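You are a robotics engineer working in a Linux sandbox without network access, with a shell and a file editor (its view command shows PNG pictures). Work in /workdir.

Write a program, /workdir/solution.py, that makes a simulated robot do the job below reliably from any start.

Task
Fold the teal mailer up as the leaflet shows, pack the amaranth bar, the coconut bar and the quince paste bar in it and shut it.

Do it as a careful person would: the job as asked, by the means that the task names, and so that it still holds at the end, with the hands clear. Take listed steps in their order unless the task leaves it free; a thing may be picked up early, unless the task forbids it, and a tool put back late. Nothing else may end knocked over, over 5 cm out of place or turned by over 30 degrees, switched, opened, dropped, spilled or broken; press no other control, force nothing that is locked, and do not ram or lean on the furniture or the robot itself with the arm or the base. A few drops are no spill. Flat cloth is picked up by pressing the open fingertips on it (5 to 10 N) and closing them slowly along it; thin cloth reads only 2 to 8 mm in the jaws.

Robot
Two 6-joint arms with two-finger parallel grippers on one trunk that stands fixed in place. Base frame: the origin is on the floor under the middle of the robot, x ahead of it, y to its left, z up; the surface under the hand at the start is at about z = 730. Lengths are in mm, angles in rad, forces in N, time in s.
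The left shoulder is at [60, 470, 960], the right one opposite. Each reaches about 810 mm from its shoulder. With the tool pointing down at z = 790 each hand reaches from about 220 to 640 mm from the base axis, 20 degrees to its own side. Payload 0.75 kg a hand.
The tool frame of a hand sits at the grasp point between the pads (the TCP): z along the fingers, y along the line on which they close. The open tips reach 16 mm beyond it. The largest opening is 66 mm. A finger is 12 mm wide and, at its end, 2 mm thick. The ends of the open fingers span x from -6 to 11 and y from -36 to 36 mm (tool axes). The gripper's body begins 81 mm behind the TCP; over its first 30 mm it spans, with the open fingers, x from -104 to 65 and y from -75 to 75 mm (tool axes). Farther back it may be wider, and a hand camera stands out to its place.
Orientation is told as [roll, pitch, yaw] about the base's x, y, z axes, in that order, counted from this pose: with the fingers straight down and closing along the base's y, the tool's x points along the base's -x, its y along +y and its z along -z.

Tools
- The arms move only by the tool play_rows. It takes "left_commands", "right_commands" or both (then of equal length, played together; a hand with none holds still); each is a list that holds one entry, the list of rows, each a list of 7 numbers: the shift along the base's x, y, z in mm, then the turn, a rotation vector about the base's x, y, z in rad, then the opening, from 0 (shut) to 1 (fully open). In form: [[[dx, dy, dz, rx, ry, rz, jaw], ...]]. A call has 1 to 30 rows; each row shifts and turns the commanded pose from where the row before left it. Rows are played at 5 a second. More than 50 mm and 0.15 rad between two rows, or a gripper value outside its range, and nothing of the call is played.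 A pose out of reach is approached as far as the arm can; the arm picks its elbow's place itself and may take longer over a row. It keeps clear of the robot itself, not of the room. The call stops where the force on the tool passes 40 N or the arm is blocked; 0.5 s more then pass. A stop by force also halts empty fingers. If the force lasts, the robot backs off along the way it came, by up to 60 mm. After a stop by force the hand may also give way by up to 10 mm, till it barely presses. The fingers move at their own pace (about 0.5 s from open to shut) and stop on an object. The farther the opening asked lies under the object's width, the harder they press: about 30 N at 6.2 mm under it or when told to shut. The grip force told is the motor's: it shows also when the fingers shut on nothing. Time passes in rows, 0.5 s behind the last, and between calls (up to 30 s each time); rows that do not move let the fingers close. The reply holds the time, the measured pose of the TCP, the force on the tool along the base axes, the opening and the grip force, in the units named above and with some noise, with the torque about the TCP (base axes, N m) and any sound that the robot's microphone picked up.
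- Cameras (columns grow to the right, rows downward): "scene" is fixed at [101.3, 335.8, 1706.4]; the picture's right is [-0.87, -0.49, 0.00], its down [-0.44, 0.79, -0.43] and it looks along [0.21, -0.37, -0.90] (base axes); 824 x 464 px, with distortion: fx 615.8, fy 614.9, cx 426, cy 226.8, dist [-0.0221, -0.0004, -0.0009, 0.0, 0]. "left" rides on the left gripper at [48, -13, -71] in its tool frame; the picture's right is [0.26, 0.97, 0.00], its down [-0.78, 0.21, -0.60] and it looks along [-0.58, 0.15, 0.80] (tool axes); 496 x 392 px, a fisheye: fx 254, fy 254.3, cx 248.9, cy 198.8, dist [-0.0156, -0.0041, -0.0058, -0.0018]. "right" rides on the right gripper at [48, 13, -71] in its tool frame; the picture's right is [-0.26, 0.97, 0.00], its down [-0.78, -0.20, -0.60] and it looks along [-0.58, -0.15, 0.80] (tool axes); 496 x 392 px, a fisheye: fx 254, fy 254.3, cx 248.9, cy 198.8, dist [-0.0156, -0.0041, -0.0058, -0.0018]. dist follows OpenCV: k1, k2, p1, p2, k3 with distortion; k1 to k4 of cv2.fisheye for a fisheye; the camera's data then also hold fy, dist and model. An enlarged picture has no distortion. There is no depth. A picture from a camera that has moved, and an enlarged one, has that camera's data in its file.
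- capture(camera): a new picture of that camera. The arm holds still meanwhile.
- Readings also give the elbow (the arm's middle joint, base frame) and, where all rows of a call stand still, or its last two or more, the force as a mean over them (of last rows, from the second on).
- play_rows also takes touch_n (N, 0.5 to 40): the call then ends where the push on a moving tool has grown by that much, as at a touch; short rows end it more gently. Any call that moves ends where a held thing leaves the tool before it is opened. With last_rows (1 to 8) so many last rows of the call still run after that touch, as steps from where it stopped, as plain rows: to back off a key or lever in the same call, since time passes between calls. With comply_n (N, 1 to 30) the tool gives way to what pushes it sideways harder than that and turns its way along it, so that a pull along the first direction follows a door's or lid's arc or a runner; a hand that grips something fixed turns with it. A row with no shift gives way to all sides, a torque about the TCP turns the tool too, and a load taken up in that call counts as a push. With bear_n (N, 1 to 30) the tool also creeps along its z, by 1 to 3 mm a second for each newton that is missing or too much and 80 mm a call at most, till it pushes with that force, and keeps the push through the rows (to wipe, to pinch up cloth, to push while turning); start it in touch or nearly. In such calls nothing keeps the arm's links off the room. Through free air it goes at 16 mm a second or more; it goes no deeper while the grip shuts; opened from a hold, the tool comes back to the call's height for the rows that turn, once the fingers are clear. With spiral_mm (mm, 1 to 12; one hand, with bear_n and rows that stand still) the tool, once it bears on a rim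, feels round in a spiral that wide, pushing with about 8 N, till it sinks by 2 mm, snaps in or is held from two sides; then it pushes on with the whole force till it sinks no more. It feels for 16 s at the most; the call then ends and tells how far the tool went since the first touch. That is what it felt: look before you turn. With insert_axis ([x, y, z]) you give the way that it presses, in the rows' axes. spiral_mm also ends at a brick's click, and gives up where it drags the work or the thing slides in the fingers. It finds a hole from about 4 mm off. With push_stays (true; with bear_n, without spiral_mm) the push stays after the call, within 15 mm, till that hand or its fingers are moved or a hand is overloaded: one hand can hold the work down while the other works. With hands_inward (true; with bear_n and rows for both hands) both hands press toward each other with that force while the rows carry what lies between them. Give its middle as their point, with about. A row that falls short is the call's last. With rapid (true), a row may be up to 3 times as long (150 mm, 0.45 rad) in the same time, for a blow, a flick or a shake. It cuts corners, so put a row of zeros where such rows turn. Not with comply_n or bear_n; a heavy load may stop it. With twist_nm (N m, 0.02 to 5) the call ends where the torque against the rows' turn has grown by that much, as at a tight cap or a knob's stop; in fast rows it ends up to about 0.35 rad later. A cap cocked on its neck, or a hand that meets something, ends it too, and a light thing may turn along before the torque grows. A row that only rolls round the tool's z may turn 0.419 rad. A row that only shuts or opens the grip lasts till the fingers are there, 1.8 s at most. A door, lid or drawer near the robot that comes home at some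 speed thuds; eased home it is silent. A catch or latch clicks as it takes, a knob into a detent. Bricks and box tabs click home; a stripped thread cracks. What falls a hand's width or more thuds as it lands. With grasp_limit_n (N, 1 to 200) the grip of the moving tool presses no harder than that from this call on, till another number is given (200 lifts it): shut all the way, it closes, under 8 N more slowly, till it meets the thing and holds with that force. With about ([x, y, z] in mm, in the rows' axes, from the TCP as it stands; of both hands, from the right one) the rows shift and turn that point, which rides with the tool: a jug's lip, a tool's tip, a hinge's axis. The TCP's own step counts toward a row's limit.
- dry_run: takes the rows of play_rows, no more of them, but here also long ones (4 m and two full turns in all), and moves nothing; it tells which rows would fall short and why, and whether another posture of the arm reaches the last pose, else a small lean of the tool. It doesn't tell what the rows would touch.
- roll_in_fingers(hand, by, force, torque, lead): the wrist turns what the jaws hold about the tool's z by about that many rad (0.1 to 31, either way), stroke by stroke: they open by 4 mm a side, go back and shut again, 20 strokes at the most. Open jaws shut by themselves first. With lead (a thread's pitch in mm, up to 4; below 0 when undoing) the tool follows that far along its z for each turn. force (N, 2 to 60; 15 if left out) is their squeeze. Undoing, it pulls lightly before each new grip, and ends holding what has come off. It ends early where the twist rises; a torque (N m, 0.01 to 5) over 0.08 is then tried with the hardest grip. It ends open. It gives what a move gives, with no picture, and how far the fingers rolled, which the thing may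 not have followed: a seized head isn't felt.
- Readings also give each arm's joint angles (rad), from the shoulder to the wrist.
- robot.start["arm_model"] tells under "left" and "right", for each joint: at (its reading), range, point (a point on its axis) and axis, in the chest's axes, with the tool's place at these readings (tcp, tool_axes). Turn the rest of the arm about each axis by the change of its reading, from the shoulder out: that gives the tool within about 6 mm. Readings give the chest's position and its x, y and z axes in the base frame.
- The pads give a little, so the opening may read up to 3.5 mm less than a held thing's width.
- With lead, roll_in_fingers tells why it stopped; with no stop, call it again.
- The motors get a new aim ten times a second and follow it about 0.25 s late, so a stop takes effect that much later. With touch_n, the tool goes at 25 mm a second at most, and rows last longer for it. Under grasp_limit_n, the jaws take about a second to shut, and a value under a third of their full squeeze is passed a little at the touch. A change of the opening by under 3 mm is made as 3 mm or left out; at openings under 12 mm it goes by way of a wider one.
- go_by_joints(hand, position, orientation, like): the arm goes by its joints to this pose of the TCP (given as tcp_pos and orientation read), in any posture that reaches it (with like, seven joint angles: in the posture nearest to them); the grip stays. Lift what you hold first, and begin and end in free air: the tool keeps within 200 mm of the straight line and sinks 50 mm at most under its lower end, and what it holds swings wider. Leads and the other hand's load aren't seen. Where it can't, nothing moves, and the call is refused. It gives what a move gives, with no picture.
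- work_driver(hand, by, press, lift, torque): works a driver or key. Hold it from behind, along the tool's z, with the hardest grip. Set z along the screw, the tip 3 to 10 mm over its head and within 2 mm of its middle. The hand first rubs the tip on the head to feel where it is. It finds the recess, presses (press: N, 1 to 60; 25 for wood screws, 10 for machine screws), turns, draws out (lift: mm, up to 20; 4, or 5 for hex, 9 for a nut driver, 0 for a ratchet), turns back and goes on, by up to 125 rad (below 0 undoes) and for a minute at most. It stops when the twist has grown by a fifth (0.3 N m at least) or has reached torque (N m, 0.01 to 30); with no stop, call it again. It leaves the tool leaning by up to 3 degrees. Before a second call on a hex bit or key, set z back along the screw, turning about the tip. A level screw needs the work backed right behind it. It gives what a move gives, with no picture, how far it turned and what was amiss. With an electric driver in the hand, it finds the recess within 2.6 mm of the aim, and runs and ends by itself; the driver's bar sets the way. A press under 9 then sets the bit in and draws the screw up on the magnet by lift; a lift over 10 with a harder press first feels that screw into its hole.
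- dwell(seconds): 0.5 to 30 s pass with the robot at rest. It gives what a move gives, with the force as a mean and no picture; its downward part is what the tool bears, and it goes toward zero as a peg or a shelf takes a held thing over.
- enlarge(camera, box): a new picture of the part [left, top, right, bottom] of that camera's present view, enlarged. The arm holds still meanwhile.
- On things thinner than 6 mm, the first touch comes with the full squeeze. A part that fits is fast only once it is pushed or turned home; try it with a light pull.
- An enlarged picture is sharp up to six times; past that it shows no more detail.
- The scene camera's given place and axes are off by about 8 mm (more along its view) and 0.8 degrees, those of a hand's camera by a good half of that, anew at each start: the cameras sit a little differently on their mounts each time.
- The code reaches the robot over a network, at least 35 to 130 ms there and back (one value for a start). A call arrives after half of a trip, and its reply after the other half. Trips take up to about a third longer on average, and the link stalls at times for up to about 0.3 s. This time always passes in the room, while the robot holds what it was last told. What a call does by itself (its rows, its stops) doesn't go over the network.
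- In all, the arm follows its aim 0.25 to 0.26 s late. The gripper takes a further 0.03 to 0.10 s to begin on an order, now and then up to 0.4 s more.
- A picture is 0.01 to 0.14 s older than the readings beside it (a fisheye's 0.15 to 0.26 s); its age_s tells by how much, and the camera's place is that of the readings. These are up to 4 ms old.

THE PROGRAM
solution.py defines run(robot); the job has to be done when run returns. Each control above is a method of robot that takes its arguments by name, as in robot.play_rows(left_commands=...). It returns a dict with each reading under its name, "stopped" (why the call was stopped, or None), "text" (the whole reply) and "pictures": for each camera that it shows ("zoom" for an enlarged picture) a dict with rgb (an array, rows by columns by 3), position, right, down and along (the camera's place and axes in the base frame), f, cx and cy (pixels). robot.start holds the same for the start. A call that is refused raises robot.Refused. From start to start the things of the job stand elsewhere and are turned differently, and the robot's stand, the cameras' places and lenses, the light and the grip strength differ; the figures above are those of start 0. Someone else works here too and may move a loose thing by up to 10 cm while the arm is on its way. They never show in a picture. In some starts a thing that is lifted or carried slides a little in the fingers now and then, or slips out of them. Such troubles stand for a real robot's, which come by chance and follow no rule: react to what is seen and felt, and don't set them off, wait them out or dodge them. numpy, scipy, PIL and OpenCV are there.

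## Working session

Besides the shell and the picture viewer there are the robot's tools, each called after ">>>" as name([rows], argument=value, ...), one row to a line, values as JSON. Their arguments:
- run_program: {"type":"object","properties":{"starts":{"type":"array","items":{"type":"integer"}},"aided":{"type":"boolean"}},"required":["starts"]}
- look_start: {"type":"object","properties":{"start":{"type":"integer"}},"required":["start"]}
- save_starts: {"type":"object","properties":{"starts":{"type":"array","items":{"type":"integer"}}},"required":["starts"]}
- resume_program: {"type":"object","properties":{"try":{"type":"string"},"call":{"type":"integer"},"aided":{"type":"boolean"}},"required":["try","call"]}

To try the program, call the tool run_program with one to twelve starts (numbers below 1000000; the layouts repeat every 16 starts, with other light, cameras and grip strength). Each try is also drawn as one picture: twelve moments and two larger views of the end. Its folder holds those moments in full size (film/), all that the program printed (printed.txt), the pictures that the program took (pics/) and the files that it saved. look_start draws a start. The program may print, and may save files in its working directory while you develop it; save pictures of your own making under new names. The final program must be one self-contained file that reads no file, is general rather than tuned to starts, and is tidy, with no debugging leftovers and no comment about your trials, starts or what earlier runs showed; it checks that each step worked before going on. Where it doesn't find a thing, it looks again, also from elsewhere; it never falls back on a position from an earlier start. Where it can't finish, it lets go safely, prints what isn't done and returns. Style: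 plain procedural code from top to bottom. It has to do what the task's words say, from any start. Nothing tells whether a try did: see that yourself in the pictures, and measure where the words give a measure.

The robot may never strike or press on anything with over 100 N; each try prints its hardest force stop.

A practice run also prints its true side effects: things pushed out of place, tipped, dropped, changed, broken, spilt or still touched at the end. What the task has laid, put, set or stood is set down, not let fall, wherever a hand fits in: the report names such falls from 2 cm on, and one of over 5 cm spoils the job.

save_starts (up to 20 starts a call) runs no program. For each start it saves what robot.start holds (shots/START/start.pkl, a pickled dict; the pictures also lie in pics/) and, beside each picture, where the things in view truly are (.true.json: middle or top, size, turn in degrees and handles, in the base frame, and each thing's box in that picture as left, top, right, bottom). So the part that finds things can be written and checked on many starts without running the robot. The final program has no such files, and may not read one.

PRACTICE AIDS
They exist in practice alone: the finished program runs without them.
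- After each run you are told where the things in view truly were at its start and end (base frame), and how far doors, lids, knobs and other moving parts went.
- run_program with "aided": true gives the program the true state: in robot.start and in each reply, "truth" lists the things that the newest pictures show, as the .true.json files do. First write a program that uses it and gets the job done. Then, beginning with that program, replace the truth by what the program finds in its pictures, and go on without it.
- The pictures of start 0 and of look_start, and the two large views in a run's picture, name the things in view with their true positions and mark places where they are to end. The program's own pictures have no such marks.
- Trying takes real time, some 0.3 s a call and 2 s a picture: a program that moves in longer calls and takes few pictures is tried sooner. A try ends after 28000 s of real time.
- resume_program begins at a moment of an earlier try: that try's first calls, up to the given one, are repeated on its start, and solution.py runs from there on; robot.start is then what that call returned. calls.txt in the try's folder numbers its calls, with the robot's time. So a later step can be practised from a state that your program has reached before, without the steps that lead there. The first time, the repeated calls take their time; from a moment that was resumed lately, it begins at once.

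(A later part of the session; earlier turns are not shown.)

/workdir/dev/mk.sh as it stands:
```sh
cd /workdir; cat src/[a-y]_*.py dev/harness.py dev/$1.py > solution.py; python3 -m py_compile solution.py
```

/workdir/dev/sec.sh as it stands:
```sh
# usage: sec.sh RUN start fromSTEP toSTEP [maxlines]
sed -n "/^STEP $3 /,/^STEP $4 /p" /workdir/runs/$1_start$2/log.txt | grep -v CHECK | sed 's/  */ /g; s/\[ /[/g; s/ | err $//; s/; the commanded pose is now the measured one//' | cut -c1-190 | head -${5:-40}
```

```bash
cd /workdir; cat dev/g6.py; cat dev/g1.py; cat src/a_geom.py; ls runs/084_start211 runs/085_start211; cat dev/lg.sh
```

```text
MAXAMISS = 6
def body(robot):
    global SHOTS
    SHOTS = False
    begin(robot)
    steps(0, 21)
    SHOTS = True
    steps(22)
MAXAMISS = 5
def body(robot):
    begin(robot)
    steps()
import re
import time
from itertools import chain, product
from types import SimpleNamespace

import cv2
import numpy as np
from scipy.optimize import least_squares
from scipy.spatial.transform import Rotation

LEFT, RIGHT = 'left', 'right'
SIDE = {LEFT: 1, RIGHT: -1}
OTHER = {LEFT: RIGHT, RIGHT: LEFT}
UP = np.array([0., 0., 1.])

world = SimpleNamespace()                       # robot, newest reply, scene camera, who holds what
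box = SimpleNamespace()                         # the mailer's place and crease angles
arms = {hand: SimpleNamespace() for hand in SIDE}


class Amiss(Exception):
    """A step has not gone as planned."""


# ---------------------------------------------------------------- geometry

def unit(v):
    return np.asarray(v, float) / np.linalg.norm(v)


def turn_by(vector):
    return cv2.Rodrigues(np.asarray(vector, float))[0]


def turn_of(matrix):
    return Rotation.from_matrix(matrix).as_rotvec()


def about_y(angle):
    c, s = np.cos(angle), np.sin(angle)
    return np.array([[c, 0, s], [0, 1, 0], [-s, 0, c]])


def about_z(angle):
    c, s = np.cos(angle), np.sin(angle)
    return np.array([[c, -s, 0], [s, c, 0], [0, 0, 1]])


def heading(matrix):
    return np.arctan2(matrix[1, 0], matrix[0, 0])


def inside(polygon, points):
    a, b = polygon[None], np.roll(polygon, -1, 0)[None]
    x, y = points[:, :1], points[:, 1:2]
    cut = a[..., 0] + (b[..., 0] - a[..., 0]) * (y - a[..., 1]) / (b[..., 1] - a[..., 1] + 1e-9)
    return (((a[..., 1] > y) != (b[..., 1] > y)) & (x < cut)).sum(1) % 2 == 1


# ---------------------------------------------------------------- the mailer
# The mailer's frame lies in the middle of its floor: x to the right wall, y to the lid, z up.

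HALF_CARD = 1.5


def mailer_panels():
    """Each panel's parent, a point on its crease, the crease's direction and its flat outline."""
    def mirrored(half):
        return half + [(-x, y) for x, y in half[::-1]]

    table = {
        'floor': (None, (0, 0), (0, 0), mirrored([(83.3, -51.5), (83.3, 51.5)])),
        'front': ('floor', (0, -51.5), (-1, 0), mirrored(
            [(1, -99.2), (6, -100.8), (9.4, -104.4), (11.2, -110.1), (80.3, -110.1), (80.3, -51.5)])),
        'back': ('floor', (0, 51.5), (1, 0), mirrored([(80.3, 51.5), (80.3, 110.6)])),
        'lid': ('back', (0, 110.6), (1, 0), mirrored([(72.6, 110.6), (72.6, 210)])),
        'tuck': ('lid', (0, 210), (1, 0), mirrored(
            [(67.5, 210), (67.5, 241.4), (65.9, 249.3), (61, 256.6), (54.2, 261.2), (45.7, 262.9)]))}
    for hand, side in SIDE.items():
        for name, parent, crease, outline in (
                ('outer', 'floor', 83.3,
                 [(83.3, -51.6), (89, -53), (142.4, -53), (142.4, 53), (89, 53), (83.3, 51.6)]),
                ('top', hand + ' outer', 142.4, [(142.4, -48.7), (149.2, -48.4), (149.2, 48.4), (142.4, 48.7)]),
                ('inner', hand + ' top', 149.2, [(149.2, -48.4), (205.6, -45.5), (205.6, 45.5), (149.2, 48.4)]),
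                ('front ear', 'front', 79.9,
                 [(79.9, -108), (101.8, -106.8), (127, -92.4), (127, -59), (122.8, -54.7), (79.9, -54.7)]),
                ('back ear', 'back', 79.9,
                 [(79.9, 54.7), (122.8, 54.7), (127, 59), (127, 92.4), (101.8, 106.8), (79.9, 108)]),
                ('wing', 'lid', 72.1,
                 [(72.1, 113.4), (80, 114.4), (85.8, 116.7), (96.6, 123.6), (105.8, 132.6), (114, 143),
                  (121.9, 155.6), (121.9, 186), (72.1, 204.2)])):
            table[f'{hand} {name}'] = (parent, (-side * crease, 0), (0, side),
                                       [(-side * x, y) for x, y in outline][::-side])
    return {name: SimpleNamespace(parent=parent, pivot=np.array([*pivot, 0.]), axis=np.array([*axis, 0.]),
                                  outline=np.array(outline, float))
            for name, (parent, pivot, axis, outline) in table.items()}


PANELS = mailer_panels()


def panel_frames(angles):
    """Turn and shift that bring each panel from the flat blank to its folded place."""
    frames = {None: (np.eye(3), np.zeros(3))}
    for name, panel in PANELS.items():
        fold = turn_by(panel.axis * np.radians(angles.get(name, 0)))
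        turn, shift = frames[panel.parent]
        frames[name] = (turn @ fold, turn @ (panel.pivot - fold @ panel.pivot) + shift)
    del frames[None]
    return frames


def edge_samples():
    """Points along the rims of both faces of all panels: their panel's number, place and direction."""
    found = []
    for number, panel in enumerate(PANELS.values()):
        steps = np.roll(panel.outline, -1, 0) - panel.outline
        beyond = panel.outline + steps / 2 + [.8 * unit([y, -x]) for x, y in steps]
        panel.creased = np.any([inside(other.outline, beyond) for other in PANELS.values()], 0)
        for start, step in zip(panel.outline, steps):
            count = int(np.linalg.norm(step) / 4.5)
            found += [(number, *(start + step * (i + .5) / count), face, *unit(step), 0)
                      for i in range(count) for face in (-HALF_CARD, HALF_CARD)]
    found = np.array(found)
    return found[:, 0].astype(int), found[:, 1:4], found[:, 4:7]


EDGE_PANEL, EDGE_POINT, EDGE_ALONG = edge_samples()


def at(x, y, z):
    """A point of the mailer's frame in the base frame."""
    return box.centre + box.turn @ [x, y, z]


def table_height():
    return box.centre[2] - HALF_CARD


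def in_box(point):
    return (point - box.centre) @ box.turn


def on_panel(name, point, angles=None):
    """Where a point of the flat blank is now, or would be with some crease angles changed."""
    turn, shift = panel_frames({**box.angles, **(angles or {})})[name]
    return at(*(turn @ np.asarray(point, float) + shift))


def tilt(lean, toward):
    side = np.radians(toward)
    return turn_by(np.radians(lean) * np.array([-np.sin(side), np.cos(side), 0]))


def leaning(lean, toward, spin):
    """Fingers down, the camera on the side `spin`, the wrist leant to the side `toward` (degrees)."""
    return tilt(lean, toward) @ about_z(np.radians(spin)) @ np.diag([1., -1, -1])


def tool(hand, lean, toward, spin, second_lean=(0, 0)):
    """The same in the mailer's frame, then leant to another side: told for the right hand, mirrored for the left."""
    turn = tilt(*second_lean) @ leaning(lean, toward, spin)
    return box.turn @ (turn if hand == RIGHT else np.diag([-1, 1, 1]) @ turn @ np.diag([1, -1, 1]))


def own(hand, x, y, z=0.):
    """A point told for the right hand's half of the mailer, in this hand's half."""
    return np.array([-SIDE[hand] * x, y, z], float)
runs/084_start211:
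calls.txt
film
film.png
pics
printed.txt
solution.py

runs/085_start211:
calls.txt
film
film.png
pics
printed.txt
solution.py
# usage: lg.sh RUN [start] [grep pattern]
r=${1:-$(ls /workdir/runs | tail -1 | cut -c1-3)}
for d in $(ls -d /workdir/runs/${r}_start${2:-*}); do echo "## $(basename $d)"; grep -v "^CHECK" $d/log.txt | grep -E "${3:-.}" | sed 's/  */ /g; s/\[ /[/g; s/ | err $//' | cut -c1-200; done; date
```

```bash
cd /workdir; cat src/e_drag.py; cat dev/final.py; cat dev/head.txt; cat runs/083_start211/printed.txt
```

```text
# ---------------------------------------------------------------- moving the mailer on the table

FACING = -np.pi / 2                             # the lid points away from the robot
PLATFORM = 262.                                 # nearer than this the hands meet the robot's platform
# Where the mailer has to lie for the hands to reach it: x, y and yaw.
TUCK_PLACE = np.array([287, -60, FACING])
FRONT_PLACE = np.array([394, -58, FACING])
EAR_PLACE = np.array([368, -52, FACING])
SIDE_PLACES = {LEFT: np.array([372, -64, FACING + .04]), RIGHT: np.array([376, 42, FACING - .05])}
LID_PLACE = np.array([376, 38, FACING])
PACK_PLACE = np.array([375, -42, FACING])
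# Where a fingertip may press to slide it: on the flat sides, and on the wholly flat blank.
SIDE_SPOTS = [(-178, 30), (178, 30), (-113, 30), (113, 30)]
FLAT_SPOTS = [(-178, 0), (178, 0), (-113, 0), (113, 0), (-100, 80), (100, 80),
              (0, 236), (0, 160), (-50, -82), (50, -82), (0, 0)]


def in_easy_reach(hand, tip, turn, wrist_bend=0):
    try:
        joints = joints_for(hand, tip, turn)
    except Amiss:
        return False
    return joints[1] < SHOULDER_STOP - .05 and joints[4] > wrist_bend


def is_clear(parts, tip, turn, obstacles):
    """Whether these parts of a hand at this pose hold none of the obstacles' points."""
    near = (obstacles - tip) @ turn + TIP
    return not any(((near > low) & (near < high)).all(1).any() for low, high in parts)


def pressing_turn(hand, tips):
    """An outward lean at which the hand reaches all these places with a bent wrist and passes the bars, or None."""
    for lean in (18, 12, 6, 24, 30, 36):
        turn = leaning(lean, 100 * SIDE[hand], 180 - 40 * SIDE[hand])
        if (all(tip[0] > PLATFORM + 15 and in_easy_reach(hand, tip, turn, .36) for tip in tips[[0, len(tips) // 2, -1]])
                and all(is_clear(HAND_BODY, tip, turn, world.bar_points) for tip in tips)):
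            return turn
    return None


def drag_plan(centre, angle, spots):
    """For each hand a spot to press, its way and the hand's turn, to slide the mailer to a new place."""
    parts = np.linspace(0, 1, int(max(np.linalg.norm(centre - box.centre) / 9, abs(angle) / .05)) + 2)
    ways = [np.array([box.centre + (centre - box.centre) * part + about_z(angle * part) @ box.turn @ [*spot, 0]
                      for part in parts]) for spot in spots]
    usable = {hand: [(way, turn) for way in ways for turn in [pressing_turn(hand, way)] if turn is not None]
              for hand in SIDE}
    pairs = [(np.linalg.norm(a[0][0] - b[0][0]), {LEFT: a, RIGHT: b}) for a in usable[LEFT] for b in usable[RIGHT]
             if (a[0] - b[0])[:, 1].min() > 110 and np.linalg.norm(a[0][0] - b[0][0]) > 175]
    return max(pairs, key=lambda pair: pair[0])[1] if pairs else None


def drag(plan):
    """Press the fingertips on their spots and lead them along their ways."""
    travel_both({hand: (way[0] + 45 * UP, turn, 0) for hand, (way, turn) in plan.items()})
    play({hand: rows_to(hand, way[0] + 3 * UP, step=12) + rows_to(hand, push=-4 * UP)
          for hand, (way, _) in plan.items()})
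    rows = {}
    for hand, (way, _) in plan.items():
        arms[hand].offset = arms[hand].offset + (way[0][2] - tip_pose(hand)[0][2]) * UP
        steps = np.diff(way, axis=0)
        pulls = 6 * steps / (np.linalg.norm(steps, axis=1)[:, None] + 2 / len(steps))
        rows[hand] = rows_to(hand, way[0], push=-12 * UP, step=40) + [
            row for tip, pull in zip(way[1:], pulls) for row in rows_to(hand, tip, push=pull - 12 * UP, step=40)]
    play(rows)
    for hand, (way, _) in plan.items(): note('   drag', hand[0], 'way', np.round(way[-1] - way[0])[:2], 'lag', np.round(tip_pose(hand)[0] - way[-1]), 'F', np.round(world.reply[hand + '_ft_force']), 'spot', np.round(in_box(way[0])[:2]))  #D
    play({hand: rows_to(hand, push=np.zeros(3)) + rows_to(hand, way[-1] + 60 * UP, step=20)
          for hand, (way, _) in plan.items()})
    for hand in SIDE:
        arms[hand].offset = np.zeros(3)


def off_place(place):
    """The shift and the turn that bring the mailer to this place."""
    return np.append(place[:2] - box.centre[:2], 0), (place[2] - heading(box.turn) + np.pi) % (2 * np.pi) - np.pi


def lies_at(place, near, square):
    shift, angle = off_place(place)
    return np.linalg.norm(shift) < near and abs(angle) < np.radians(square)


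def slide_to(place, spots):
    """Unless it lies there, slide the mailer to this place with a fingertip of each hand on it."""
    if lies_at(place, 12, 4):
        return
    for _ in range(8):
        shift, angle = off_place(place)
        for turned, shifted in ((1, 1.06), (.5, .5), (.33, .33), (.2, .5), (.3, 0), (0, .5), (.15, 0)):
            centre = box.centre + shifted * shift - [0, 18 * (abs(angle) > .5), 0]      # turning, it keeps off the bars
            plan = drag_plan(centre, turned * angle, spots) if abs(turned * angle) < 1 else None
            if plan:
                break
        else:
            raise Amiss('the mailer lies where the hands can not slide it')
        drag(plan)
        box.centre, box.turn = centre, about_z(turned * angle) @ box.turn
        stand_aside()
        find_again(130, 30)
        tell(f'dragged {turned} {shifted}')  #D
        if lies_at(place, 9, 3):
            return
    raise Amiss('the mailer does not slide to the working place')
import glob, re, ast
parts = []
for f in sorted(glob.glob('/workdir/src/[a-y]_*.py')):
    lines = [l for l in open(f).read().split('\n') if not l.rstrip().endswith('#D')]
    parts.append('\n'.join(lines).strip('\n'))
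text = open('/workdir/dev/head.txt').read() + '\n\n\n'.join(parts) + '\n'
open('/workdir/solution.py', 'w').write(text)
tree = ast.parse(text)
top = [n.name for n in tree.body if isinstance(n, (ast.FunctionDef, ast.ClassDef))]
for n in tree.body:
    if isinstance(n, ast.Assign):
        top += [x.id for t in n.targets for x in ast.walk(t) if isinstance(x, ast.Name)]
    if isinstance(n, (ast.Import, ast.ImportFrom)):
        top += [a.asname or a.name for a in n.names]
loads = [x.id for x in ast.walk(tree) if isinstance(x, ast.Name) and isinstance(x.ctx, ast.Load)]
print('unused top:', [t for t in top if t not in loads])
import builtins
stores = {x.id for x in ast.walk(tree) if isinstance(x, ast.Name) and isinstance(x.ctx, ast.Store)} | {a.arg for x in ast.walk(tree) if isinstance(x, ast.arguments) for a in x.args + x.kwonlyargs + [v for v in (x.vararg, x.kwarg) if v]} | {x.name for x in ast.walk(tree) if isinstance(x, (ast.FunctionDef, ast.ExceptHandler))}
print('undefined:', {l for l in loads if l not in stores and l not in top and not hasattr(builtins, l)})
for fn in tree.body:
    if isinstance(fn, ast.FunctionDef):
        ld = {x.id for x in ast.walk(fn) if isinstance(x, ast.Name) and isinstance(x.ctx, ast.Load)}
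        st = {x.id for x in ast.walk(fn) if isinstance(x, ast.Name) and isinstance(x.ctx, ast.Store)} | {a.arg for x in ast.walk(fn) if isinstance(x, ast.arguments) for a in x.args}
        if st - ld - {'_'}: print('unused in', fn.name, st - ld - {'_'})
ats = [(x.value.id, x.attr, isinstance(x.ctx, ast.Load)) for x in ast.walk(tree) if isinstance(x, ast.Attribute) and isinstance(x.value, ast.Name) and x.value.id in ('world', 'box')]
print('attrs never read:', {(a, b) for a, b, l in ats if not l} - {(a, b) for a, b, l in ats if l})
L = text.split('\n')
print(len(L), 'lines; >120:', sum(len(l) > 120 for l in L), '>130:', [i + 1 for i, l in enumerate(L) if len(l) > 130])
"""Fold the teal mailer, pack the three bars in it and shut it.

The mailer is known as a set of panels joined by creases. Its outline is fitted to the cameras' pictures
before and after each fold, which tells where it lies and how far each crease is bent. One hand holds it
down while the other folds, and each crease is bent farther than needed, since the card springs back.
Lengths are in mm and forces in N; crease angles and leans are in degrees, other angles in rad.
"""
shut the lid: the right camera does not see the mailer as it should lie
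shut the lid: the left camera does not see the mailer as it should lie
shut the lid: the right camera does not see the mailer as it should lie
shut the lid: the right camera does not see the mailer as it should lie
shut the lid: the left camera does not see the mailer as it should lie
Not done: shut the lid
```

```bash
cd /workdir; sh dev/mk.sh g6; cat runs/085_start211/printed.txt; tail -5 runs/085_start211/calls.txt
```

```text
left_tcp_pos [360.2, 63.6, 775.0]
left_orientation [0.007, 0.878, 1.528]
left_ft_force [0.4, -0.3, 0.8]
left_width 47.6
right_tcp_pos [367.6, -87.5, 824.3]
right_ft_force [3.0, 0.4, 2.1]
 [320. -35. 731.] -105.0 0 None
Traceback (most recent call last):
  File "solution.py", line 10, in run
    if 'mailer' in n: print(n[12:], np.round(t['centre']), t.get('yaw'), t.get('tilt'), t.get('now'))
                                             ~^^^^^^^^^^
KeyError: 'centre'
499 1092.4 s play_rows
500 1098.3 s play_rows
501 1098.4 s capture
502 1098.5 s capture
503 1098.7 s capture
```

>>> run_program(starts=[211,201,202,200], aided=true)

```text
start 211: the program ran to its end; ended at 1213 s after 559 calls; force stops 0; side effects: none; picture: runs/086_start211/film.png
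truly, at the start (base frame, mm): teal mailer middle [348.0, -111.0, 731.0], turned -68.0 degrees; amaranth bar middle [469.0, 162.0, 738.0], turned -83.0 degrees; teal mailer inside top [352.0, -110.0, 733.0], turned -68.0 degrees; coconut bar middle [371.0, 143.0, 738.0], turned 134.0 degrees; quince paste bar middle [570.0, 153.0, 738.0], turned 21.0 degrees; teal mailer left lid wing middle [462.0, 36.0, 731.0], turned to 0.0 degrees (shut 90.0, open 0.0); teal mailer left inner wall middle [281.0, 54.0, 731.0], turned to -0.0 degrees (shut 90.0, open 0.0); teal mailer left back ear middle [383.0, 14.0, 731.0], turned to 0.0 degrees (shut 90.0, open 0.0); teal mailer left wall top middle [293.0, 24.0, 731.0], turned to -0.0 degrees (shut 90.0, open 0.0); teal mailer front wall middle [274.0, -142.0, 731.0], turned to 0.0 degrees (shut 90.0, open 0.0); teal mailer right front ear middle [314.0, -236.0, 731.0], turned to -0.0 degrees (shut 90.0, open 0.0); teal mailer left outer wall middle [306.0, -6.0, 731.0], turned to -0.0 degrees (shut 90.0, open 0.0); teal mailer right outer wall middle [391.0, -216.0, 731.0], turned to -0.0 degrees (shut 90.0, open 0.0); teal mailer back wall middle [424.0, -80.0, 731.0], turned to -0.0 degrees (shut 90.0, open 0.0); teal mailer left front ear middle [236.0, -46.0, 731.0], turned to -0.0 degrees (shut 90.0, open 0.0); teal mailer right wall top middle [404.0, -246.0, 731.0], turned to -0.0 degrees (shut 90.0, open 0.0)
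truly, at the end (base frame, mm): teal mailer middle [379.0, -38.0, 731.0], turned -89.0 degrees; amaranth bar middle [376.0, -41.0, 741.0], turned -89.0 degrees; teal mailer inside top [383.0, -38.0, 733.0], turned -89.0 degrees; coconut bar middle [376.0, -42.0, 757.0], turned 91.0 degrees; quince paste bar middle [378.0, -44.0, 773.0], turned -90.0 degrees; folded t-shirt middle [383.0, -435.0, 761.0], turned -89.0 degrees; folded t-shirt middle [375.0, -443.0, 740.0], turned -91.0 degrees; teal mailer right wall top middle [380.0, -118.0, 791.0], turned to 82.1 degrees (shut 90.0, open 0.0); teal mailer left wall top middle [378.0, 43.0, 791.0], turned to 82.8 degrees (shut 90.0, open 0.0); teal mailer right outer wall middle [380.0, -121.0, 761.0], turned to 89.6 degrees (shut 90.0, open 0.0); teal mailer right front ear middle [351.0, -118.0, 760.0], turned to 89.4 degrees (shut 90.0, open 0.0); teal mailer right inner wall middle [380.0, -114.0, 763.0], turned to 97.1 degrees (shut 90.0, open 0.0); teal mailer right lid wing middle [381.0, -108.0, 767.0], turned to 94.0 degrees (shut 90.0, open 0.0); teal mailer right back ear middle [408.0, -117.0, 759.0], turned to 89.5 degrees (shut 90.0, open 0.0); teal mailer left outer wall middle [378.0, 46.0, 761.0], turned to 89.6 degrees (shut 90.0, open 0.0); teal mailer left front ear middle [349.0, 42.0, 760.0], turned to 89.4 degrees (shut 90.0, open 0.0)
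truly, parts that move: teal mailer left lid wing turns from 90 (shut) to 0 (open) degrees: 0 at the start, 0 to 158.9 on the way, 95.1 at the end; teal mailer left inner wall turns from 90 (shut) to 0 (open) degrees: -0 at the start, -0 to 110.4 on the way, 96.5 at the end; teal mailer left back ear turns from 90 (shut) to 0 (open) degrees: 0 at the start, -7.4 to 154 on the way, 89.5 at the end; teal mailer left wall top turns from 90 (shut) to 0 (open) degrees: -0 at the start, -0.1 to 90.8 on the way, 82.8 at the end; teal mailer front wall turns from 90 (shut) to 0 (open) degrees: 0 at the start, 0 to 141 on the way, 89.1 at the end; teal mailer right front ear turns from 90 (shut) to 0 (open) degrees: -0 at the start, -12.8 to 154.5 on the way, 89.4 at the end; teal mailer left outer wall turns from 90 (shut) to 0 (open) degrees: -0 at the start, -0 to 90.6 on the way, 89.6 at the end; teal mailer right outer wall turns from 90 (shut) to 0 (open) degrees: -0 at the start, -0 to 90.5 on the way, 89.6 at the end
fold the right front ear: the right front ear does not stay folded

start 201: the program ran to its end; ended at 1269 s after 627 calls; force stops 0; side effects: none; picture: runs/086_start201/film.png
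truly, at the start (base frame, mm): teal mailer middle [394.0, -193.0, 731.0], turned -84.0 degrees; amaranth bar middle [535.0, 47.0, 738.0], turned 80.0 degrees; teal mailer inside top [398.0, -193.0, 733.0], turned -84.0 degrees; coconut bar middle [418.0, 49.0, 738.0], turned -9.0 degrees; quince paste bar middle [642.0, 87.0, 738.0], turned 117.0 degrees; teal mailer left inner wall middle [375.0, -16.0, 731.0], turned to -0.0 degrees (shut 90.0, open 0.0); teal mailer left wall top middle [378.0, -48.0, 731.0], turned to -0.0 degrees (shut 90.0, open 0.0); teal mailer right outer wall middle [406.0, -306.0, 731.0], turned to -0.0 degrees (shut 90.0, open 0.0); teal mailer right back ear middle [484.0, -287.0, 731.0], turned to 0.0 degrees (shut 90.0, open 0.0); teal mailer back wall middle [475.0, -185.0, 731.0], turned to -0.0 degrees (shut 90.0, open 0.0); teal mailer right wall top middle [409.0, -338.0, 731.0], turned to -0.0 degrees (shut 90.0, open 0.0); teal mailer left outer wall middle [382.0, -81.0, 731.0], turned to -0.0 degrees (shut 90.0, open 0.0); teal mailer right front ear middle [325.0, -303.0, 731.0], turned to -0.0 degrees (shut 90.0, open 0.0); teal mailer right inner wall middle [413.0, -370.0, 731.0], turned to -0.0 degrees (shut 90.0, open 0.0); teal mailer front wall middle [314.0, -202.0, 731.0], turned to 0.0 degrees (shut 90.0, open 0.0); teal mailer left back ear middle [462.0, -83.0, 731.0], turned to 0.0 degrees (shut 90.0, open 0.0)
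truly, at the end (base frame, mm): teal mailer middle [377.0, -34.0, 731.0], turned -90.0 degrees; amaranth bar middle [378.0, -44.0, 757.0], turned 91.0 degrees; teal mailer inside top [381.0, -34.0, 733.0], turned -90.0 degrees; coconut bar middle [374.0, -40.0, 741.0], turned -89.0 degrees; quince paste bar middle [377.0, -41.0, 773.0], turned 90.0 degrees; teal mailer right wall top middle [377.0, -114.0, 791.0], turned to 80.5 degrees (shut 90.0, open 0.0); teal mailer left wall top middle [377.0, 46.0, 791.0], turned to 81.6 degrees (shut 90.0, open 0.0); folded t-shirt middle [433.0, -486.0, 761.0], turned -89.0 degrees; teal mailer right outer wall middle [377.0, -117.0, 761.0], turned to 89.6 degrees (shut 90.0, open 0.0); teal mailer right front ear middle [348.0, -114.0, 760.0], turned to 89.4 degrees (shut 90.0, open 0.0); teal mailer right inner wall middle [377.0, -110.0, 763.0], turned to 98.7 degrees (shut 90.0, open 0.0); teal mailer left outer wall middle [377.0, 50.0, 761.0], turned to 89.6 degrees (shut 90.0, open 0.0); teal mailer right lid wing middle [378.0, -103.0, 767.0], turned to 98.1 degrees (shut 90.0, open 0.0); teal mailer left front ear middle [347.0, 46.0, 760.0], turned to 89.4 degrees (shut 90.0, open 0.0); teal mailer right back ear middle [405.0, -114.0, 759.0], turned to 89.5 degrees (shut 90.0, open 0.0); teal mailer left inner wall middle [377.0, 43.0, 763.0], turned to 97.7 degrees (shut 90.0, open 0.0)
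truly, parts that move: teal mailer left inner wall turns from 90 (shut) to 0 (open) degrees: -0 at the start, -0 to 109.2 on the way, 97.7 at the end; teal mailer left wall top turns from 90 (shut) to 0 (open) degrees: -0 at the start, -0.7 to 93 on the way, 81.6 at the end; teal mailer right outer wall turns from 90 (shut) to 0 (open) degrees: -0 at the start, -0 to 90.5 on the way, 89.6 at the end; teal mailer right back ear turns from 90 (shut) to 0 (open) degrees: 0 at the start, -1.1 to 147.6 on the way, 89.5 at the end; teal mailer back wall turns from 90 (shut) to 0 (open) degrees: -0 at the start, -0 to 93.8 on the way, 90.7 at the end; teal mailer right wall top turns from 90 (shut) to 0 (open) degrees: -0 at the start, -0.8 to 98.6 on the way, 80.5 at the end; teal mailer left outer wall turns from 90 (shut) to 0 (open) degrees: -0 at the start, -0.1 to 90.8 on the way, 89.6 at the end; teal mailer right front ear turns from 90 (shut) to 0 (open) degrees: -0 at the start, -9.5 to 154.2 on the way, 89.4 at the end
make room on the table: a move was cut short (stopped in row 6 (left hand): the held thing left the tool; the commanded pose is now the measured one)
make room on the table: a move was cut short (stopped in row 3 (left hand): the held thing left the tool; the commanded pose is now the measured one)

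start 202: the program ran to its end; ended at 1336 s after 644 calls; force stops 0; side effects: none; picture: runs/086_start202/film.png
truly, at the start (base frame, mm): teal mailer middle [424.0, -62.0, 731.0], turned 160.0 degrees; amaranth bar middle [550.0, 112.0, 738.0], turned -71.0 degrees; teal mailer inside top [423.0, -66.0, 733.0], turned 160.0 degrees; coconut bar middle [402.0, 129.0, 738.0], turned 141.0 degrees; quince paste bar middle [631.0, 82.0, 738.0], turned 107.0 degrees; teal mailer right back ear middle [301.0, -102.0, 731.0], turned to 0.0 degrees (shut 90.0, open 0.0); teal mailer back wall middle [397.0, -138.0, 731.0], turned to -0.0 degrees (shut 90.0, open 0.0); teal mailer right outer wall middle [318.0, -23.0, 731.0], turned to -0.0 degrees (shut 90.0, open 0.0); teal mailer right lid wing middle [281.0, -181.0, 731.0], turned to 0.0 degrees (shut 90.0, open 0.0); teal mailer right front ear middle [356.0, 48.0, 731.0], turned to -0.0 degrees (shut 90.0, open 0.0); teal mailer right wall top middle [288.0, -12.0, 731.0], turned to -0.0 degrees (shut 90.0, open 0.0); teal mailer lid middle [369.0, -213.0, 731.0], turned to -0.0 degrees (shut 90.0, open 0.0); teal mailer front wall middle [452.0, 14.0, 731.0], turned to 0.0 degrees (shut 90.0, open 0.0); teal mailer right inner wall middle [258.0, -1.0, 731.0], turned to -0.0 degrees (shut 90.0, open 0.0); teal mailer left back ear middle [493.0, -172.0, 731.0], turned to 0.0 degrees (shut 90.0, open 0.0); teal mailer tuck flap middle [343.0, -284.0, 731.0], turned to -0.0 degrees (shut 90.0, open 0.0)
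truly, at the end (base frame, mm): teal mailer middle [375.0, -32.0, 731.0], turned -90.0 degrees; amaranth bar middle [372.0, -39.0, 757.0], turned -90.0 degrees; teal mailer inside top [379.0, -32.0, 733.0], turned -90.0 degrees; coconut bar middle [374.0, -45.0, 741.0], turned 91.0 degrees; quince paste bar middle [372.0, -39.0, 773.0], turned 90.0 degrees; folded t-shirt middle [383.0, -485.0, 761.0], turned -89.0 degrees; teal mailer right wall top middle [375.0, -112.0, 791.0], turned to 84.0 degrees (shut 90.0, open 0.0); teal mailer left wall top middle [374.0, 48.0, 790.0], turned to 94.8 degrees (shut 90.0, open 0.0); folded t-shirt middle [375.0, -493.0, 740.0], turned -91.0 degrees; teal mailer right outer wall middle [375.0, -116.0, 761.0], turned to 89.6 degrees (shut 90.0, open 0.0); teal mailer right front ear middle [346.0, -112.0, 760.0], turned to 89.4 degrees (shut 90.0, open 0.0); teal mailer right inner wall middle [375.0, -108.0, 763.0], turned to 95.3 degrees (shut 90.0, open 0.0); teal mailer right lid wing middle [376.0, -102.0, 767.0], turned to 96.3 degrees (shut 90.0, open 0.0); teal mailer left outer wall middle [374.0, 52.0, 761.0], turned to 89.6 degrees (shut 90.0, open 0.0); teal mailer left front ear middle [345.0, 48.0, 760.0], turned to 89.4 degrees (shut 90.0, open 0.0); teal mailer left lid wing middle [375.0, 39.0, 767.0], turned to 91.5 degrees (shut 90.0, open 0.0)
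truly, parts that move: teal mailer right back ear turns from 90 (shut) to 0 (open) degrees: 0 at the start, -1.1 to 148 on the way, 89.5 at the end; teal mailer back wall turns from 90 (shut) to 0 (open) degrees: -0 at the start, -0 to 94.7 on the way, 90.3 at the end; teal mailer right outer wall turns from 90 (shut) to 0 (open) degrees: -0 at the start, -0 to 90.5 on the way, 89.6 at the end; teal mailer right lid wing turns from 90 (shut) to 0 (open) degrees: 0 at the start, 0 to 161 on the way, 96.3 at the end; teal mailer right front ear turns from 90 (shut) to 0 (open) degrees: -0 at the start, -8.8 to 135.1 on the way, 89.4 at the end; teal mailer right wall top turns from 90 (shut) to 0 (open) degrees: -0 at the start, -1.4 to 98.7 on the way, 84 at the end; teal mailer lid turns from 90 (shut) to 0 (open) degrees: -0 at the start, -81.4 to 91.4 on the way, 91.3 at the end; teal mailer front wall turns from 90 (shut) to 0 (open) degrees: 0 at the start, 0 to 139 on the way, 89.1 at the end
roll the left side over: a move was cut short (out of reach)

start 200: the program ran to its end; ended at 1278 s after 596 calls; force stops 0; side effects: none; picture: runs/086_start200/film.png
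truly, at the start (base frame, mm): teal mailer middle [353.0, -95.0, 731.0], turned -106.0 degrees; amaranth bar middle [435.0, 161.0, 738.0], turned -10.0 degrees; teal mailer inside top [357.0, -96.0, 733.0], turned -106.0 degrees; coconut bar middle [302.0, 189.0, 738.0], turned 3.0 degrees; quince paste bar middle [572.0, 83.0, 738.0], turned -107.0 degrees; teal mailer left inner wall middle [401.0, 76.0, 731.0], turned to -0.0 degrees (shut 90.0, open 0.0); teal mailer front wall middle [276.0, -74.0, 731.0], turned to 0.0 degrees (shut 90.0, open 0.0); teal mailer left wall top middle [393.0, 45.0, 731.0], turned to -0.0 degrees (shut 90.0, open 0.0); teal mailer right outer wall middle [323.0, -204.0, 731.0], turned to -0.0 degrees (shut 90.0, open 0.0); teal mailer back wall middle [432.0, -117.0, 731.0], turned to -0.0 degrees (shut 90.0, open 0.0); teal mailer right front ear middle [249.0, -173.0, 731.0], turned to -0.0 degrees (shut 90.0, open 0.0); teal mailer right back ear middle [402.0, -215.0, 731.0], turned to 0.0 degrees (shut 90.0, open 0.0); teal mailer right wall top middle [314.0, -236.0, 731.0], turned to -0.0 degrees (shut 90.0, open 0.0); teal mailer left outer wall middle [384.0, 14.0, 731.0], turned to -0.0 degrees (shut 90.0, open 0.0); teal mailer left front ear middle [304.0, 25.0, 731.0], turned to -0.0 degrees (shut 90.0, open 0.0); teal mailer left back ear middle [458.0, -18.0, 731.0], turned to 0.0 degrees (shut 90.0, open 0.0)
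truly, at the end (base frame, mm): teal mailer middle [374.0, -35.0, 731.0], turned -90.0 degrees; amaranth bar middle [373.0, -44.0, 757.0], turned -90.0 degrees; teal mailer inside top [378.0, -35.0, 733.0], turned -90.0 degrees; coconut bar middle [373.0, -41.0, 741.0], turned -90.0 degrees; quince paste bar middle [373.0, -40.0, 773.0], turned -89.0 degrees; folded t-shirt middle [383.0, -435.0, 761.0], turned -89.0 degrees; folded t-shirt middle [375.0, -443.0, 740.0], turned -91.0 degrees; teal mailer right wall top middle [374.0, -116.0, 791.0], turned to 82.3 degrees (shut 90.0, open 0.0); teal mailer left wall top middle [374.0, 45.0, 791.0], turned to 81.6 degrees (shut 90.0, open 0.0); teal mailer right outer wall middle [374.0, -119.0, 761.0], turned to 89.6 degrees (shut 90.0, open 0.0); teal mailer right front ear middle [345.0, -116.0, 760.0], turned to 89.4 degrees (shut 90.0, open 0.0); teal mailer right inner wall middle [374.0, -112.0, 763.0], turned to 96.9 degrees (shut 90.0, open 0.0); teal mailer right lid wing middle [375.0, -105.0, 767.0], turned to 97.1 degrees (shut 90.0, open 0.0); teal mailer right back ear middle [403.0, -115.0, 759.0], turned to 89.5 degrees (shut 90.0, open 0.0); teal mailer left outer wall middle [374.0, 48.0, 761.0], turned to 89.6 degrees (shut 90.0, open 0.0); teal mailer left front ear middle [344.0, 45.0, 760.0], turned to 89.4 degrees (shut 90.0, open 0.0)
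truly, parts that move: teal mailer left inner wall turns from 90 (shut) to 0 (open) degrees: -0 at the start, -0 to 110.4 on the way, 97.6 at the end; teal mailer front wall turns from 90 (shut) to 0 (open) degrees: 0 at the start, 0 to 139 on the way, 89.1 at the end; teal mailer left wall top turns from 90 (shut) to 0 (open) degrees: -0 at the start, -0.1 to 93.6 on the way, 81.6 at the end; teal mailer right outer wall turns from 90 (shut) to 0 (open) degrees: -0 at the start, -0 to 90.5 on the way, 89.6 at the end; teal mailer back wall turns from 90 (shut) to 0 (open) degrees: -0 at the start, -0 to 94 on the way, 90.8 at the end; teal mailer right front ear turns from 90 (shut) to 0 (open) degrees: -0 at the start, -8.7 to 148.4 on the way, 89.4 at the end; teal mailer right back ear turns from 90 (shut) to 0 (open) degrees: 0 at the start, -1.1 to 146.7 on the way, 89.5 at the end; teal mailer right wall top turns from 90 (shut) to 0 (open) degrees: -0 at the start, -0.1 to 98.8 on the way, 82.3 at the end
```

```bash
cd /workdir; for s in 211 201 202 200; do echo "## $s"; sh dev/sec.sh 086 $s 22 23; done; sh dev/lg.sh 086 '*' 'AMISS|END|FAILED|HALT|Trace'
```

```text
## 211
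STEP 22 shut the lid
[514 t=1119] look l 100 0.93 [0 5 2] (380,-38,-89,t0)
[517 t=1122] holding Ltop=83 (380,-38,-89,t0) tip [-78 5 66] miss [-1 0 2] F [1 3 22] w 48.0
[519 t=1126] look r 112 0.95 [4 -4 -1] (380,-38,-89,t0)
[522 t=1134] tipped lid=69 (380,-38,-89,t0) tip [40 -15 86] miss [0 2 1] F [-1 3 3] w 0.0
[525 t=1138] look r 191 0.92 [-1 -1 0] (380,-38,-89,t0) back=91 lid=30
[528 t=1144] look r 120 0.84 [-1 2 0] (380,-38,-89,t0)
[531 t=1149] lid, lag [1. 1. -1.] lid=38 tuck=90 (380,-38,-89,t0) tip [9 -8 120] miss [-1 -1 1] F [-6 8 0] w 42.8
[533 t=1151] lid, lag [0. 1. -0.] lid=44 tuck=101 (380,-38,-89,t0) tip [10 -12 112] miss [-1 -1 1] F [-4 5 1] w 40.4
[535 t=1153] lid, lag [1. 1. -0.] lid=49 tuck=115 (380,-38,-89,t0) tip [9 -14 104] miss [-2 -2 1] F [-4 2 0] w 35.0
[537 t=1156] lid, lag [1. -2. -2.] lid=54 tuck=116 (380,-38,-89,t0) tip [9 -17 95] miss [-2 0 3] F [-6 6 -1] w 31.6
[539 t=1158] lid, lag [0. 0. 1.] lid=65 tuck=117 (380,-38,-89,t0) tip [10 -23 83] miss [-2 -1 1] F [0 -1 5] w 32.8
[541 t=1159] lid, lag [-0. 1. 2.] lid=72 tuck=114 (380,-38,-89,t0) tip [10 -27 72] miss [-2 -2 -1] F [0 0 4] w 33.2
[543 t=1162] lid, lag [-1. -4. -1.] lid=72 tuck=103 (380,-38,-89,t0) tip [11 -37 73] miss [-1 3 1] F [6 -2 2] w 59.2
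[545 t=1164] lid, lag [-2. -2. -0.] lid=82 tuck=97 (380,-38,-89,t0) tip [12 -41 63] miss [1 4 1] F [0 4 3] w 59.2
[547 t=1165] lid, lag [-1. -1. -1.] lid=88 tuck=91 (380,-38,-89,t0) tip [11 -43 56] miss [1 3 1] F [1 4 4] w 59.2
[549 t=1167] down lid=91 tuck=88 (380,-38,-89,t0) tip [12 -46 52] miss [2 0 -2] F [-2 5 14] w 60.0
[550 t=1167] holding Ltop=83 (380,-38,-89,t0) tip [-78 2 65] miss [-2 0 1] F [2 1 19] w 47.6
[553 t=1171] left Ltop=83 (380,-38,-89,t0) tip [-151 -10 125] miss [-1 0 0] F [3 4 -2] w 47.8
[558 t=1206] look r 272 0.98 [0 -1 1] (379,-38,-89,t0)
END [559 t=1213] (379,-38,-89,t0) Lwing=95 Linner=96 LBear=90 Ltop=83 front=89 RFear=89 Louter=90 Router=90 back=91 LFear=89 Rtop=82 Rinner=97 RBear=90 lid=91 tuck=88 Rwing=94
## 201
STEP 22 shut the lid
[582 t=1176] look l 119 0.96 [1 4 2] (378,-34,-90,t0)
[585 t=1180] holding Ltop=82 (378,-34,-90,t0) tip [-80 7 66] miss [-2 3 1] F [2 2 22] w 44.8
[587 t=1182] look r 111 0.97 [1 -2 1] (378,-34,-90,t0)
[590 t=1191] tipped lid=72 (378,-34,-90,t0) tip [41 -17 85] miss [1 2 1] F [0 3 2] w 0.0
[593 t=1195] look r 199 0.97 [0 0 1] (378,-34,-90,t0) back=91 lid=31
[596 t=1200] look r 121 0.91 [4 0 1] (377,-34,-90,t0) | err Rwing=7
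[599 t=1205] lid, lag [1. 1. -0.] lid=41 tuck=84 (377,-34,-90,t0) tip [9 -12 118] miss [-1 -1 0] F [-3 3 -1] w 45.6
[601 t=1207] lid, lag [1. 2. -1.] lid=46 tuck=98 (377,-34,-90,t0) tip [9 -15 111] miss [-1 -2 1] F [-5 2 1] w 40.2
[603 t=1209] lid, lag [1. 2. -0.] lid=52 tuck=116 (377,-34,-90,t0) tip [9 -16 103] miss [-2 -4 1] F [-5 2 0] w 32.4
[605 t=1211] lid, lag [1. 1. -1.] lid=59 tuck=116 (378,-34,-90,t0) tip [9 -21 94] miss [-3 -4 3] F [-4 0 1] w 32.4
[607 t=1213] lid, lag [1. 0. 2.] lid=70 tuck=116 (378,-34,-90,t0) tip [9 -25 80] miss [-4 -3 0] F [2 -4 3] w 32.7
[609 t=1215] lid, lag [-0. -0. 1.] lid=74 tuck=114 (378,-34,-90,t0) tip [10 -27 72] miss [-3 -3 0] F [0 -2 3] w 33.5
[611 t=1218] lid, lag [-1. -7. -3.] lid=72 tuck=103 (378,-34,-90,t0) tip [11 -35 74] miss [-2 4 3] F [5 -3 2] w 59.4
[613 t=1220] lid, lag [-2. -2. 0.] lid=84 tuck=95 (378,-34,-90,t0) tip [12 -42 62] miss [0 3 2] F [-2 3 4] w 59.4
[615 t=1221] lid, lag [-2. -1. -0.] lid=91 tuck=88 (378,-34,-90,t0) tip [12 -43 54] miss [1 4 2] F [0 2 5] w 59.4
[617 t=1223] down (377,-34,-90,t0) tip [12 -43 54] miss [1 4 2] F [-2 4 14] w 57.8
[618 t=1223] holding Ltop=82 (377,-34,-90,t0) tip [-76 3 63] miss [-5 2 -1] F [0 0 20] w 45.1
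[621 t=1227] left Ltop=82 (377,-34,-90,t0) tip [-152 -10 124] miss [-2 0 -1] F [1 4 -3] w 45.1
[626 t=1262] look r 254 0.99 [-4 0 0] (377,-34,-90,t0) | err Rwing=7
END [627 t=1269] (377,-34,-90,t0) Linner=98 Ltop=82 Router=90 RBear=90 back=91 Rtop=80 Louter=90 RFear=89 Rinner=99 front=89 LBear=90 Rwing=98 lid=91 LFear=89 Lwing=94 tuck=88
## 202
STEP 22 shut the lid
[598 t=1241] look l 115 0.93 [1 0 0] (375,-33,-90,t0)
[602 t=1245] holding Ltop=95 Linner=84 (375,-33,-90,t0) tip [-77 4 65] miss [0 0 0] F [1 2 21] w 46.8
[604 t=1248] look r 107 0.97 [3 6 1] (375,-33,-90,t0) | err Ltop=-14 Linner=14
[607 t=1256] tipped lid=70 (375,-33,-90,t0) tip [40 -15 85] miss [0 2 1] F [0 2 3] w 0.0
[610 t=1260] look r 178 0.84 [-1 0 3] (375,-33,-90,t0) back=91 lid=30 | err Ltop=-14 Linner=14
[613 t=1266] look r 71 0.57 [-1 0 2] (375,-33,-90,t0) | err lid=-6 tuck=5 Ltop=-14 Linner=14
[613 t=1266] look r 75 0.58 [1 -1 5] (375,-33,-90,t0) | err Ltop=-14 Linner=14
[613 t=1266] look r 76 0.59 [-1 -2 4] (375,-33,-90,t0) | err Rwing=10 lid=-8 Ltop=-14 Linner=14
[613 t=1266] look r 96 0.77 [0 -1 1] (375,-33,-90,t0) | err Ltop=-14 Linner=14
[616 t=1274] lid, lag [-1. -1. -2.] lid=38 tuck=85 (375,-33,-90,t0) tip [11 -6 122] miss [1 1 2] F [-4 4 0] w 44.8
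[618 t=1276] lid, lag [0. 0. -0.] lid=45 tuck=103 Lwing=93 (375,-33,-90,t0) tip [10 -9 113] miss [0 1 2] F [-3 2 1] w 39.4
[620 t=1279] lid, lag [0. 3. -1.] lid=51 tuck=112 (375,-33,-90,t0) tip [10 -13 106] miss [0 -2 2] F [-4 2 1] w 34.1
[622 t=1280] lid, lag [1. 0. -1.] lid=59 tuck=116 (375,-33,-90,t0) tip [9 -17 96] miss [-1 -1 2] F [-4 2 1] w 34.1
[624 t=1282] lid, lag [2. 0. -0.] lid=65 tuck=117 (375,-33,-90,t0) tip [8 -21 85] miss [-2 -1 2] F [-1 -1 4] w 33.7
[626 t=1284] lid, lag [1. 0. -0.] lid=72 tuck=115 Lwing=92 (375,-33,-90,t0) tip [9 -25 76] miss [-2 -2 2] F [-2 -2 3] w 33.8
[628 t=1287] lid, lag [-3. -6. 1.] lid=75 tuck=101 (375,-33,-90,t0) tip [13 -34 72] miss [1 4 1] F [5 -3 3] w 58.8
[630 t=1288] lid, lag [-2. -3. -1.] lid=82 tuck=97 (375,-33,-90,t0) tip [12 -39 65] miss [2 5 3] F [-1 2 4] w 58.9
[632 t=1290] lid, lag [-1. -1. 1.] lid=91 tuck=88 (375,-33,-90,t0) tip [11 -41 56] miss [2 5 2] F [0 2 4] w 58.8
[634 t=1291] down (375,-33,-90,t0) tip [10 -41 55] miss [1 4 1] F [-1 2 14] w 59.2
[635 t=1291] holding Ltop=95 (375,-33,-90,t0) tip [-77 5 65] miss [0 -2 0] F [3 1 19] w 46.8
[638 t=1295] left Ltop=95 (375,-33,-90,t0) tip [-150 -12 124] miss [0 -2 -1] F [2 4 -2] w 46.8
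[643 t=1330] look r 269 0.97 [2 -3 0] (375,-32,-90,t0) | err Ltop=-14 Linner=14
END [644 t=1336] (375,-32,-90,t0) RBear=90 back=90 Router=90 Rwing=96 RFear=89 Rtop=84 lid=91 front=89 Rinner=95 LBear=89 tuck=88 Lwing=92 LFear=89 Louter=90 Ltop=95 Linner=84
## 200
STEP 22 shut the lid
[550 t=1183] look l 113 0.97 [2 1 0] (375,-35,-90,t0)
[554 t=1188] holding Ltop=82 (375,-35,-90,t0) tip [-79 4 65] miss [-1 0 1] F [2 2 23] w 45.8
[556 t=1190] look r 109 0.99 [2 3 1] (375,-35,-90,t0)
[559 t=1199] tipped lid=69 (375,-35,-90,t0) tip [40 -13 87] miss [0 4 2] F [1 2 3] w 0.0
[562 t=1203] look r 199 0.97 [0 -1 2] (375,-35,-90,t0) back=91 lid=30
[565 t=1209] look r 114 0.91 [1 -1 2] (375,-35,-90,t0) | err Rwing=7
[568 t=1214] lid, lag [0. 1. 0.] lid=41 tuck=87 (375,-35,-90,t0) tip [10 -10 118] miss [0 -1 0] F [-3 3 -1] w 44.1
[570 t=1216] lid, lag [1. 2. -1.] lid=46 tuck=99 (375,-35,-90,t0) tip [9 -13 112] miss [-1 -3 1] F [-3 1 0] w 38.6
[572 t=1218] lid, lag [1. 1. -0.] lid=52 tuck=116 (375,-35,-90,t0) tip [9 -13 105] miss [-1 -3 1] F [-3 1 1] w 33.6
[574 t=1221] lid, lag [1. 0. -2.] lid=58 tuck=114 (375,-35,-90,t0) tip [9 -19 96] miss [-2 -3 2] F [-4 1 0] w 33.3
[576 t=1223] lid, lag [1. -0. 1.] lid=68 tuck=115 (375,-35,-90,t0) tip [9 -23 83] miss [-3 -2 1] F [-2 0 3] w 33.9
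[578 t=1224] lid, lag [0. -1. -1.] lid=72 tuck=113 (375,-35,-90,t0) tip [10 -25 76] miss [-3 -2 3] F [-3 0 3] w 33.6
[580 t=1227] lid, lag [-0. -7. -1.] lid=74 tuck=102 (375,-35,-90,t0) tip [10 -34 73] miss [-3 5 3] F [4 -1 2] w 58.0
[582 t=1229] lid, lag [-3. -1. 1.] lid=85 tuck=94 (375,-35,-90,t0) tip [13 -41 63] miss [1 3 2] F [-1 3 5] w 58.0
[584 t=1230] lid, lag [-1. 0. -0.] lid=92 tuck=88 (375,-35,-90,t0) tip [11 -43 55] miss [0 3 3] F [8 -4 4] w 57.7
[586 t=1231] down (375,-35,-90,t0) tip [10 -44 55] miss [-1 2 2] F [-5 4 15] w 58.6
[587 t=1231] holding Ltop=82 (375,-35,-90,t0) tip [-78 5 64] miss [-3 0 -1] F [0 0 22] w 45.8
[590 t=1236] left Ltop=82 (375,-35,-90,t0) tip [-152 -13 124] miss [-2 -3 -1] F [2 3 -2] w 45.8
[595 t=1271] look r 249 0.99 [-2 -2 0] (374,-35,-90,t0) | err Rwing=7
END [596 t=1278] (374,-35,-90,t0) Linner=98 front=89 Ltop=82 Router=90 back=91 RFear=89 RBear=90 Rtop=82 Louter=90 LFear=89 LBear=90 Rinner=97 Rwing=97 Lwing=93 lid=91 tuck=88
## 086_start200
END [547 t=1176] (375,-35,-90,t0) Linner=98 front=89 Ltop=82 Router=90 back=89 RFear=89 RBear=89 Rtop=82 Louter=90 LFear=89 LBear=89 Rinner=97 Rwing=97 Lwing=93 lid=-47 tuck=75
END [596 t=1278] (374,-35,-90,t0) Linner=98 front=89 Ltop=82 Router=90 back=91 RFear=89 RBear=90 Rtop=82 Louter=90 LFear=89 LBear=90 Rinner=97 Rwing=97 Lwing=93 lid=91 tuck=88
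## 086_start201
[39 t=58] AMISS make room on the table | a move was cut short (stopped in row 6 (left hand): the held thing left the tool; the commanded pose is now the measured one) | at ['clear_work_zone', 'move_ba
[82 t=120] AMISS make room on the table | a move was cut short (stopped in row 3 (left hand): the held thing left the tool; the commanded pose is now the measured one) | at ['clear_work_zone', 'move_b
END [579 t=1169] (378,-34,-90,t0) Linner=98 Ltop=82 Router=90 RBear=89 back=89 Rtop=80 Louter=90 RFear=89 Rinner=99 front=89 LBear=89 Rwing=98 lid=-48 LFear=89 Lwing=94 tuck=73
END [627 t=1269] (377,-34,-90,t0) Linner=98 Ltop=82 Router=90 RBear=90 back=91 Rtop=80 Louter=90 RFear=89 Rinner=99 front=89 LBear=90 Rwing=98 lid=91 LFear=89 Lwing=94 tuck=88
## 086_start202
[330 t=676] AMISS roll the left side over | a move was cut short (out of reach) | at ['roll_side', 'roll_in', 'set_jaw']
END [595 t=1233] (375,-33,-90,t0) RBear=89 back=89 Router=90 Rwing=96 RFear=89 Rtop=84 lid=-46 front=89 Rinner=95 LBear=89 tuck=74 Lwing=90 LFear=89 Louter=90 Ltop=83 Linner=96
END [644 t=1336] (375,-32,-90,t0) RBear=90 back=90 Router=90 Rwing=96 RFear=89 Rtop=84 lid=91 front=89 Rinner=95 LBear=89 tuck=88 Lwing=92 LFear=89 Louter=90 Ltop=95 Linner=84
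## 086_start211
[207 t=452] AMISS fold the right front ear | the right front ear does not stay folded | at ['fold_ear']
END [511 t=1111] (380,-38,-89,t0) Lwing=95 Linner=97 LBear=89 Ltop=83 front=89 RFear=89 Louter=90 Router=90 back=89 LFear=89 Rtop=82 Rinner=97 RBear=89 lid=-47 tuck=78 Rwing=94
END [559 t=1213] (379,-38,-89,t0) Lwing=95 Linner=96 LBear=90 Ltop=83 front=89 RFear=89 Louter=90 Router=90 back=91 LFear=89 Rtop=82 Rinner=97 RBear=90 lid=91 tuck=88 Rwing=94
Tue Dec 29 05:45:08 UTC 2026
```

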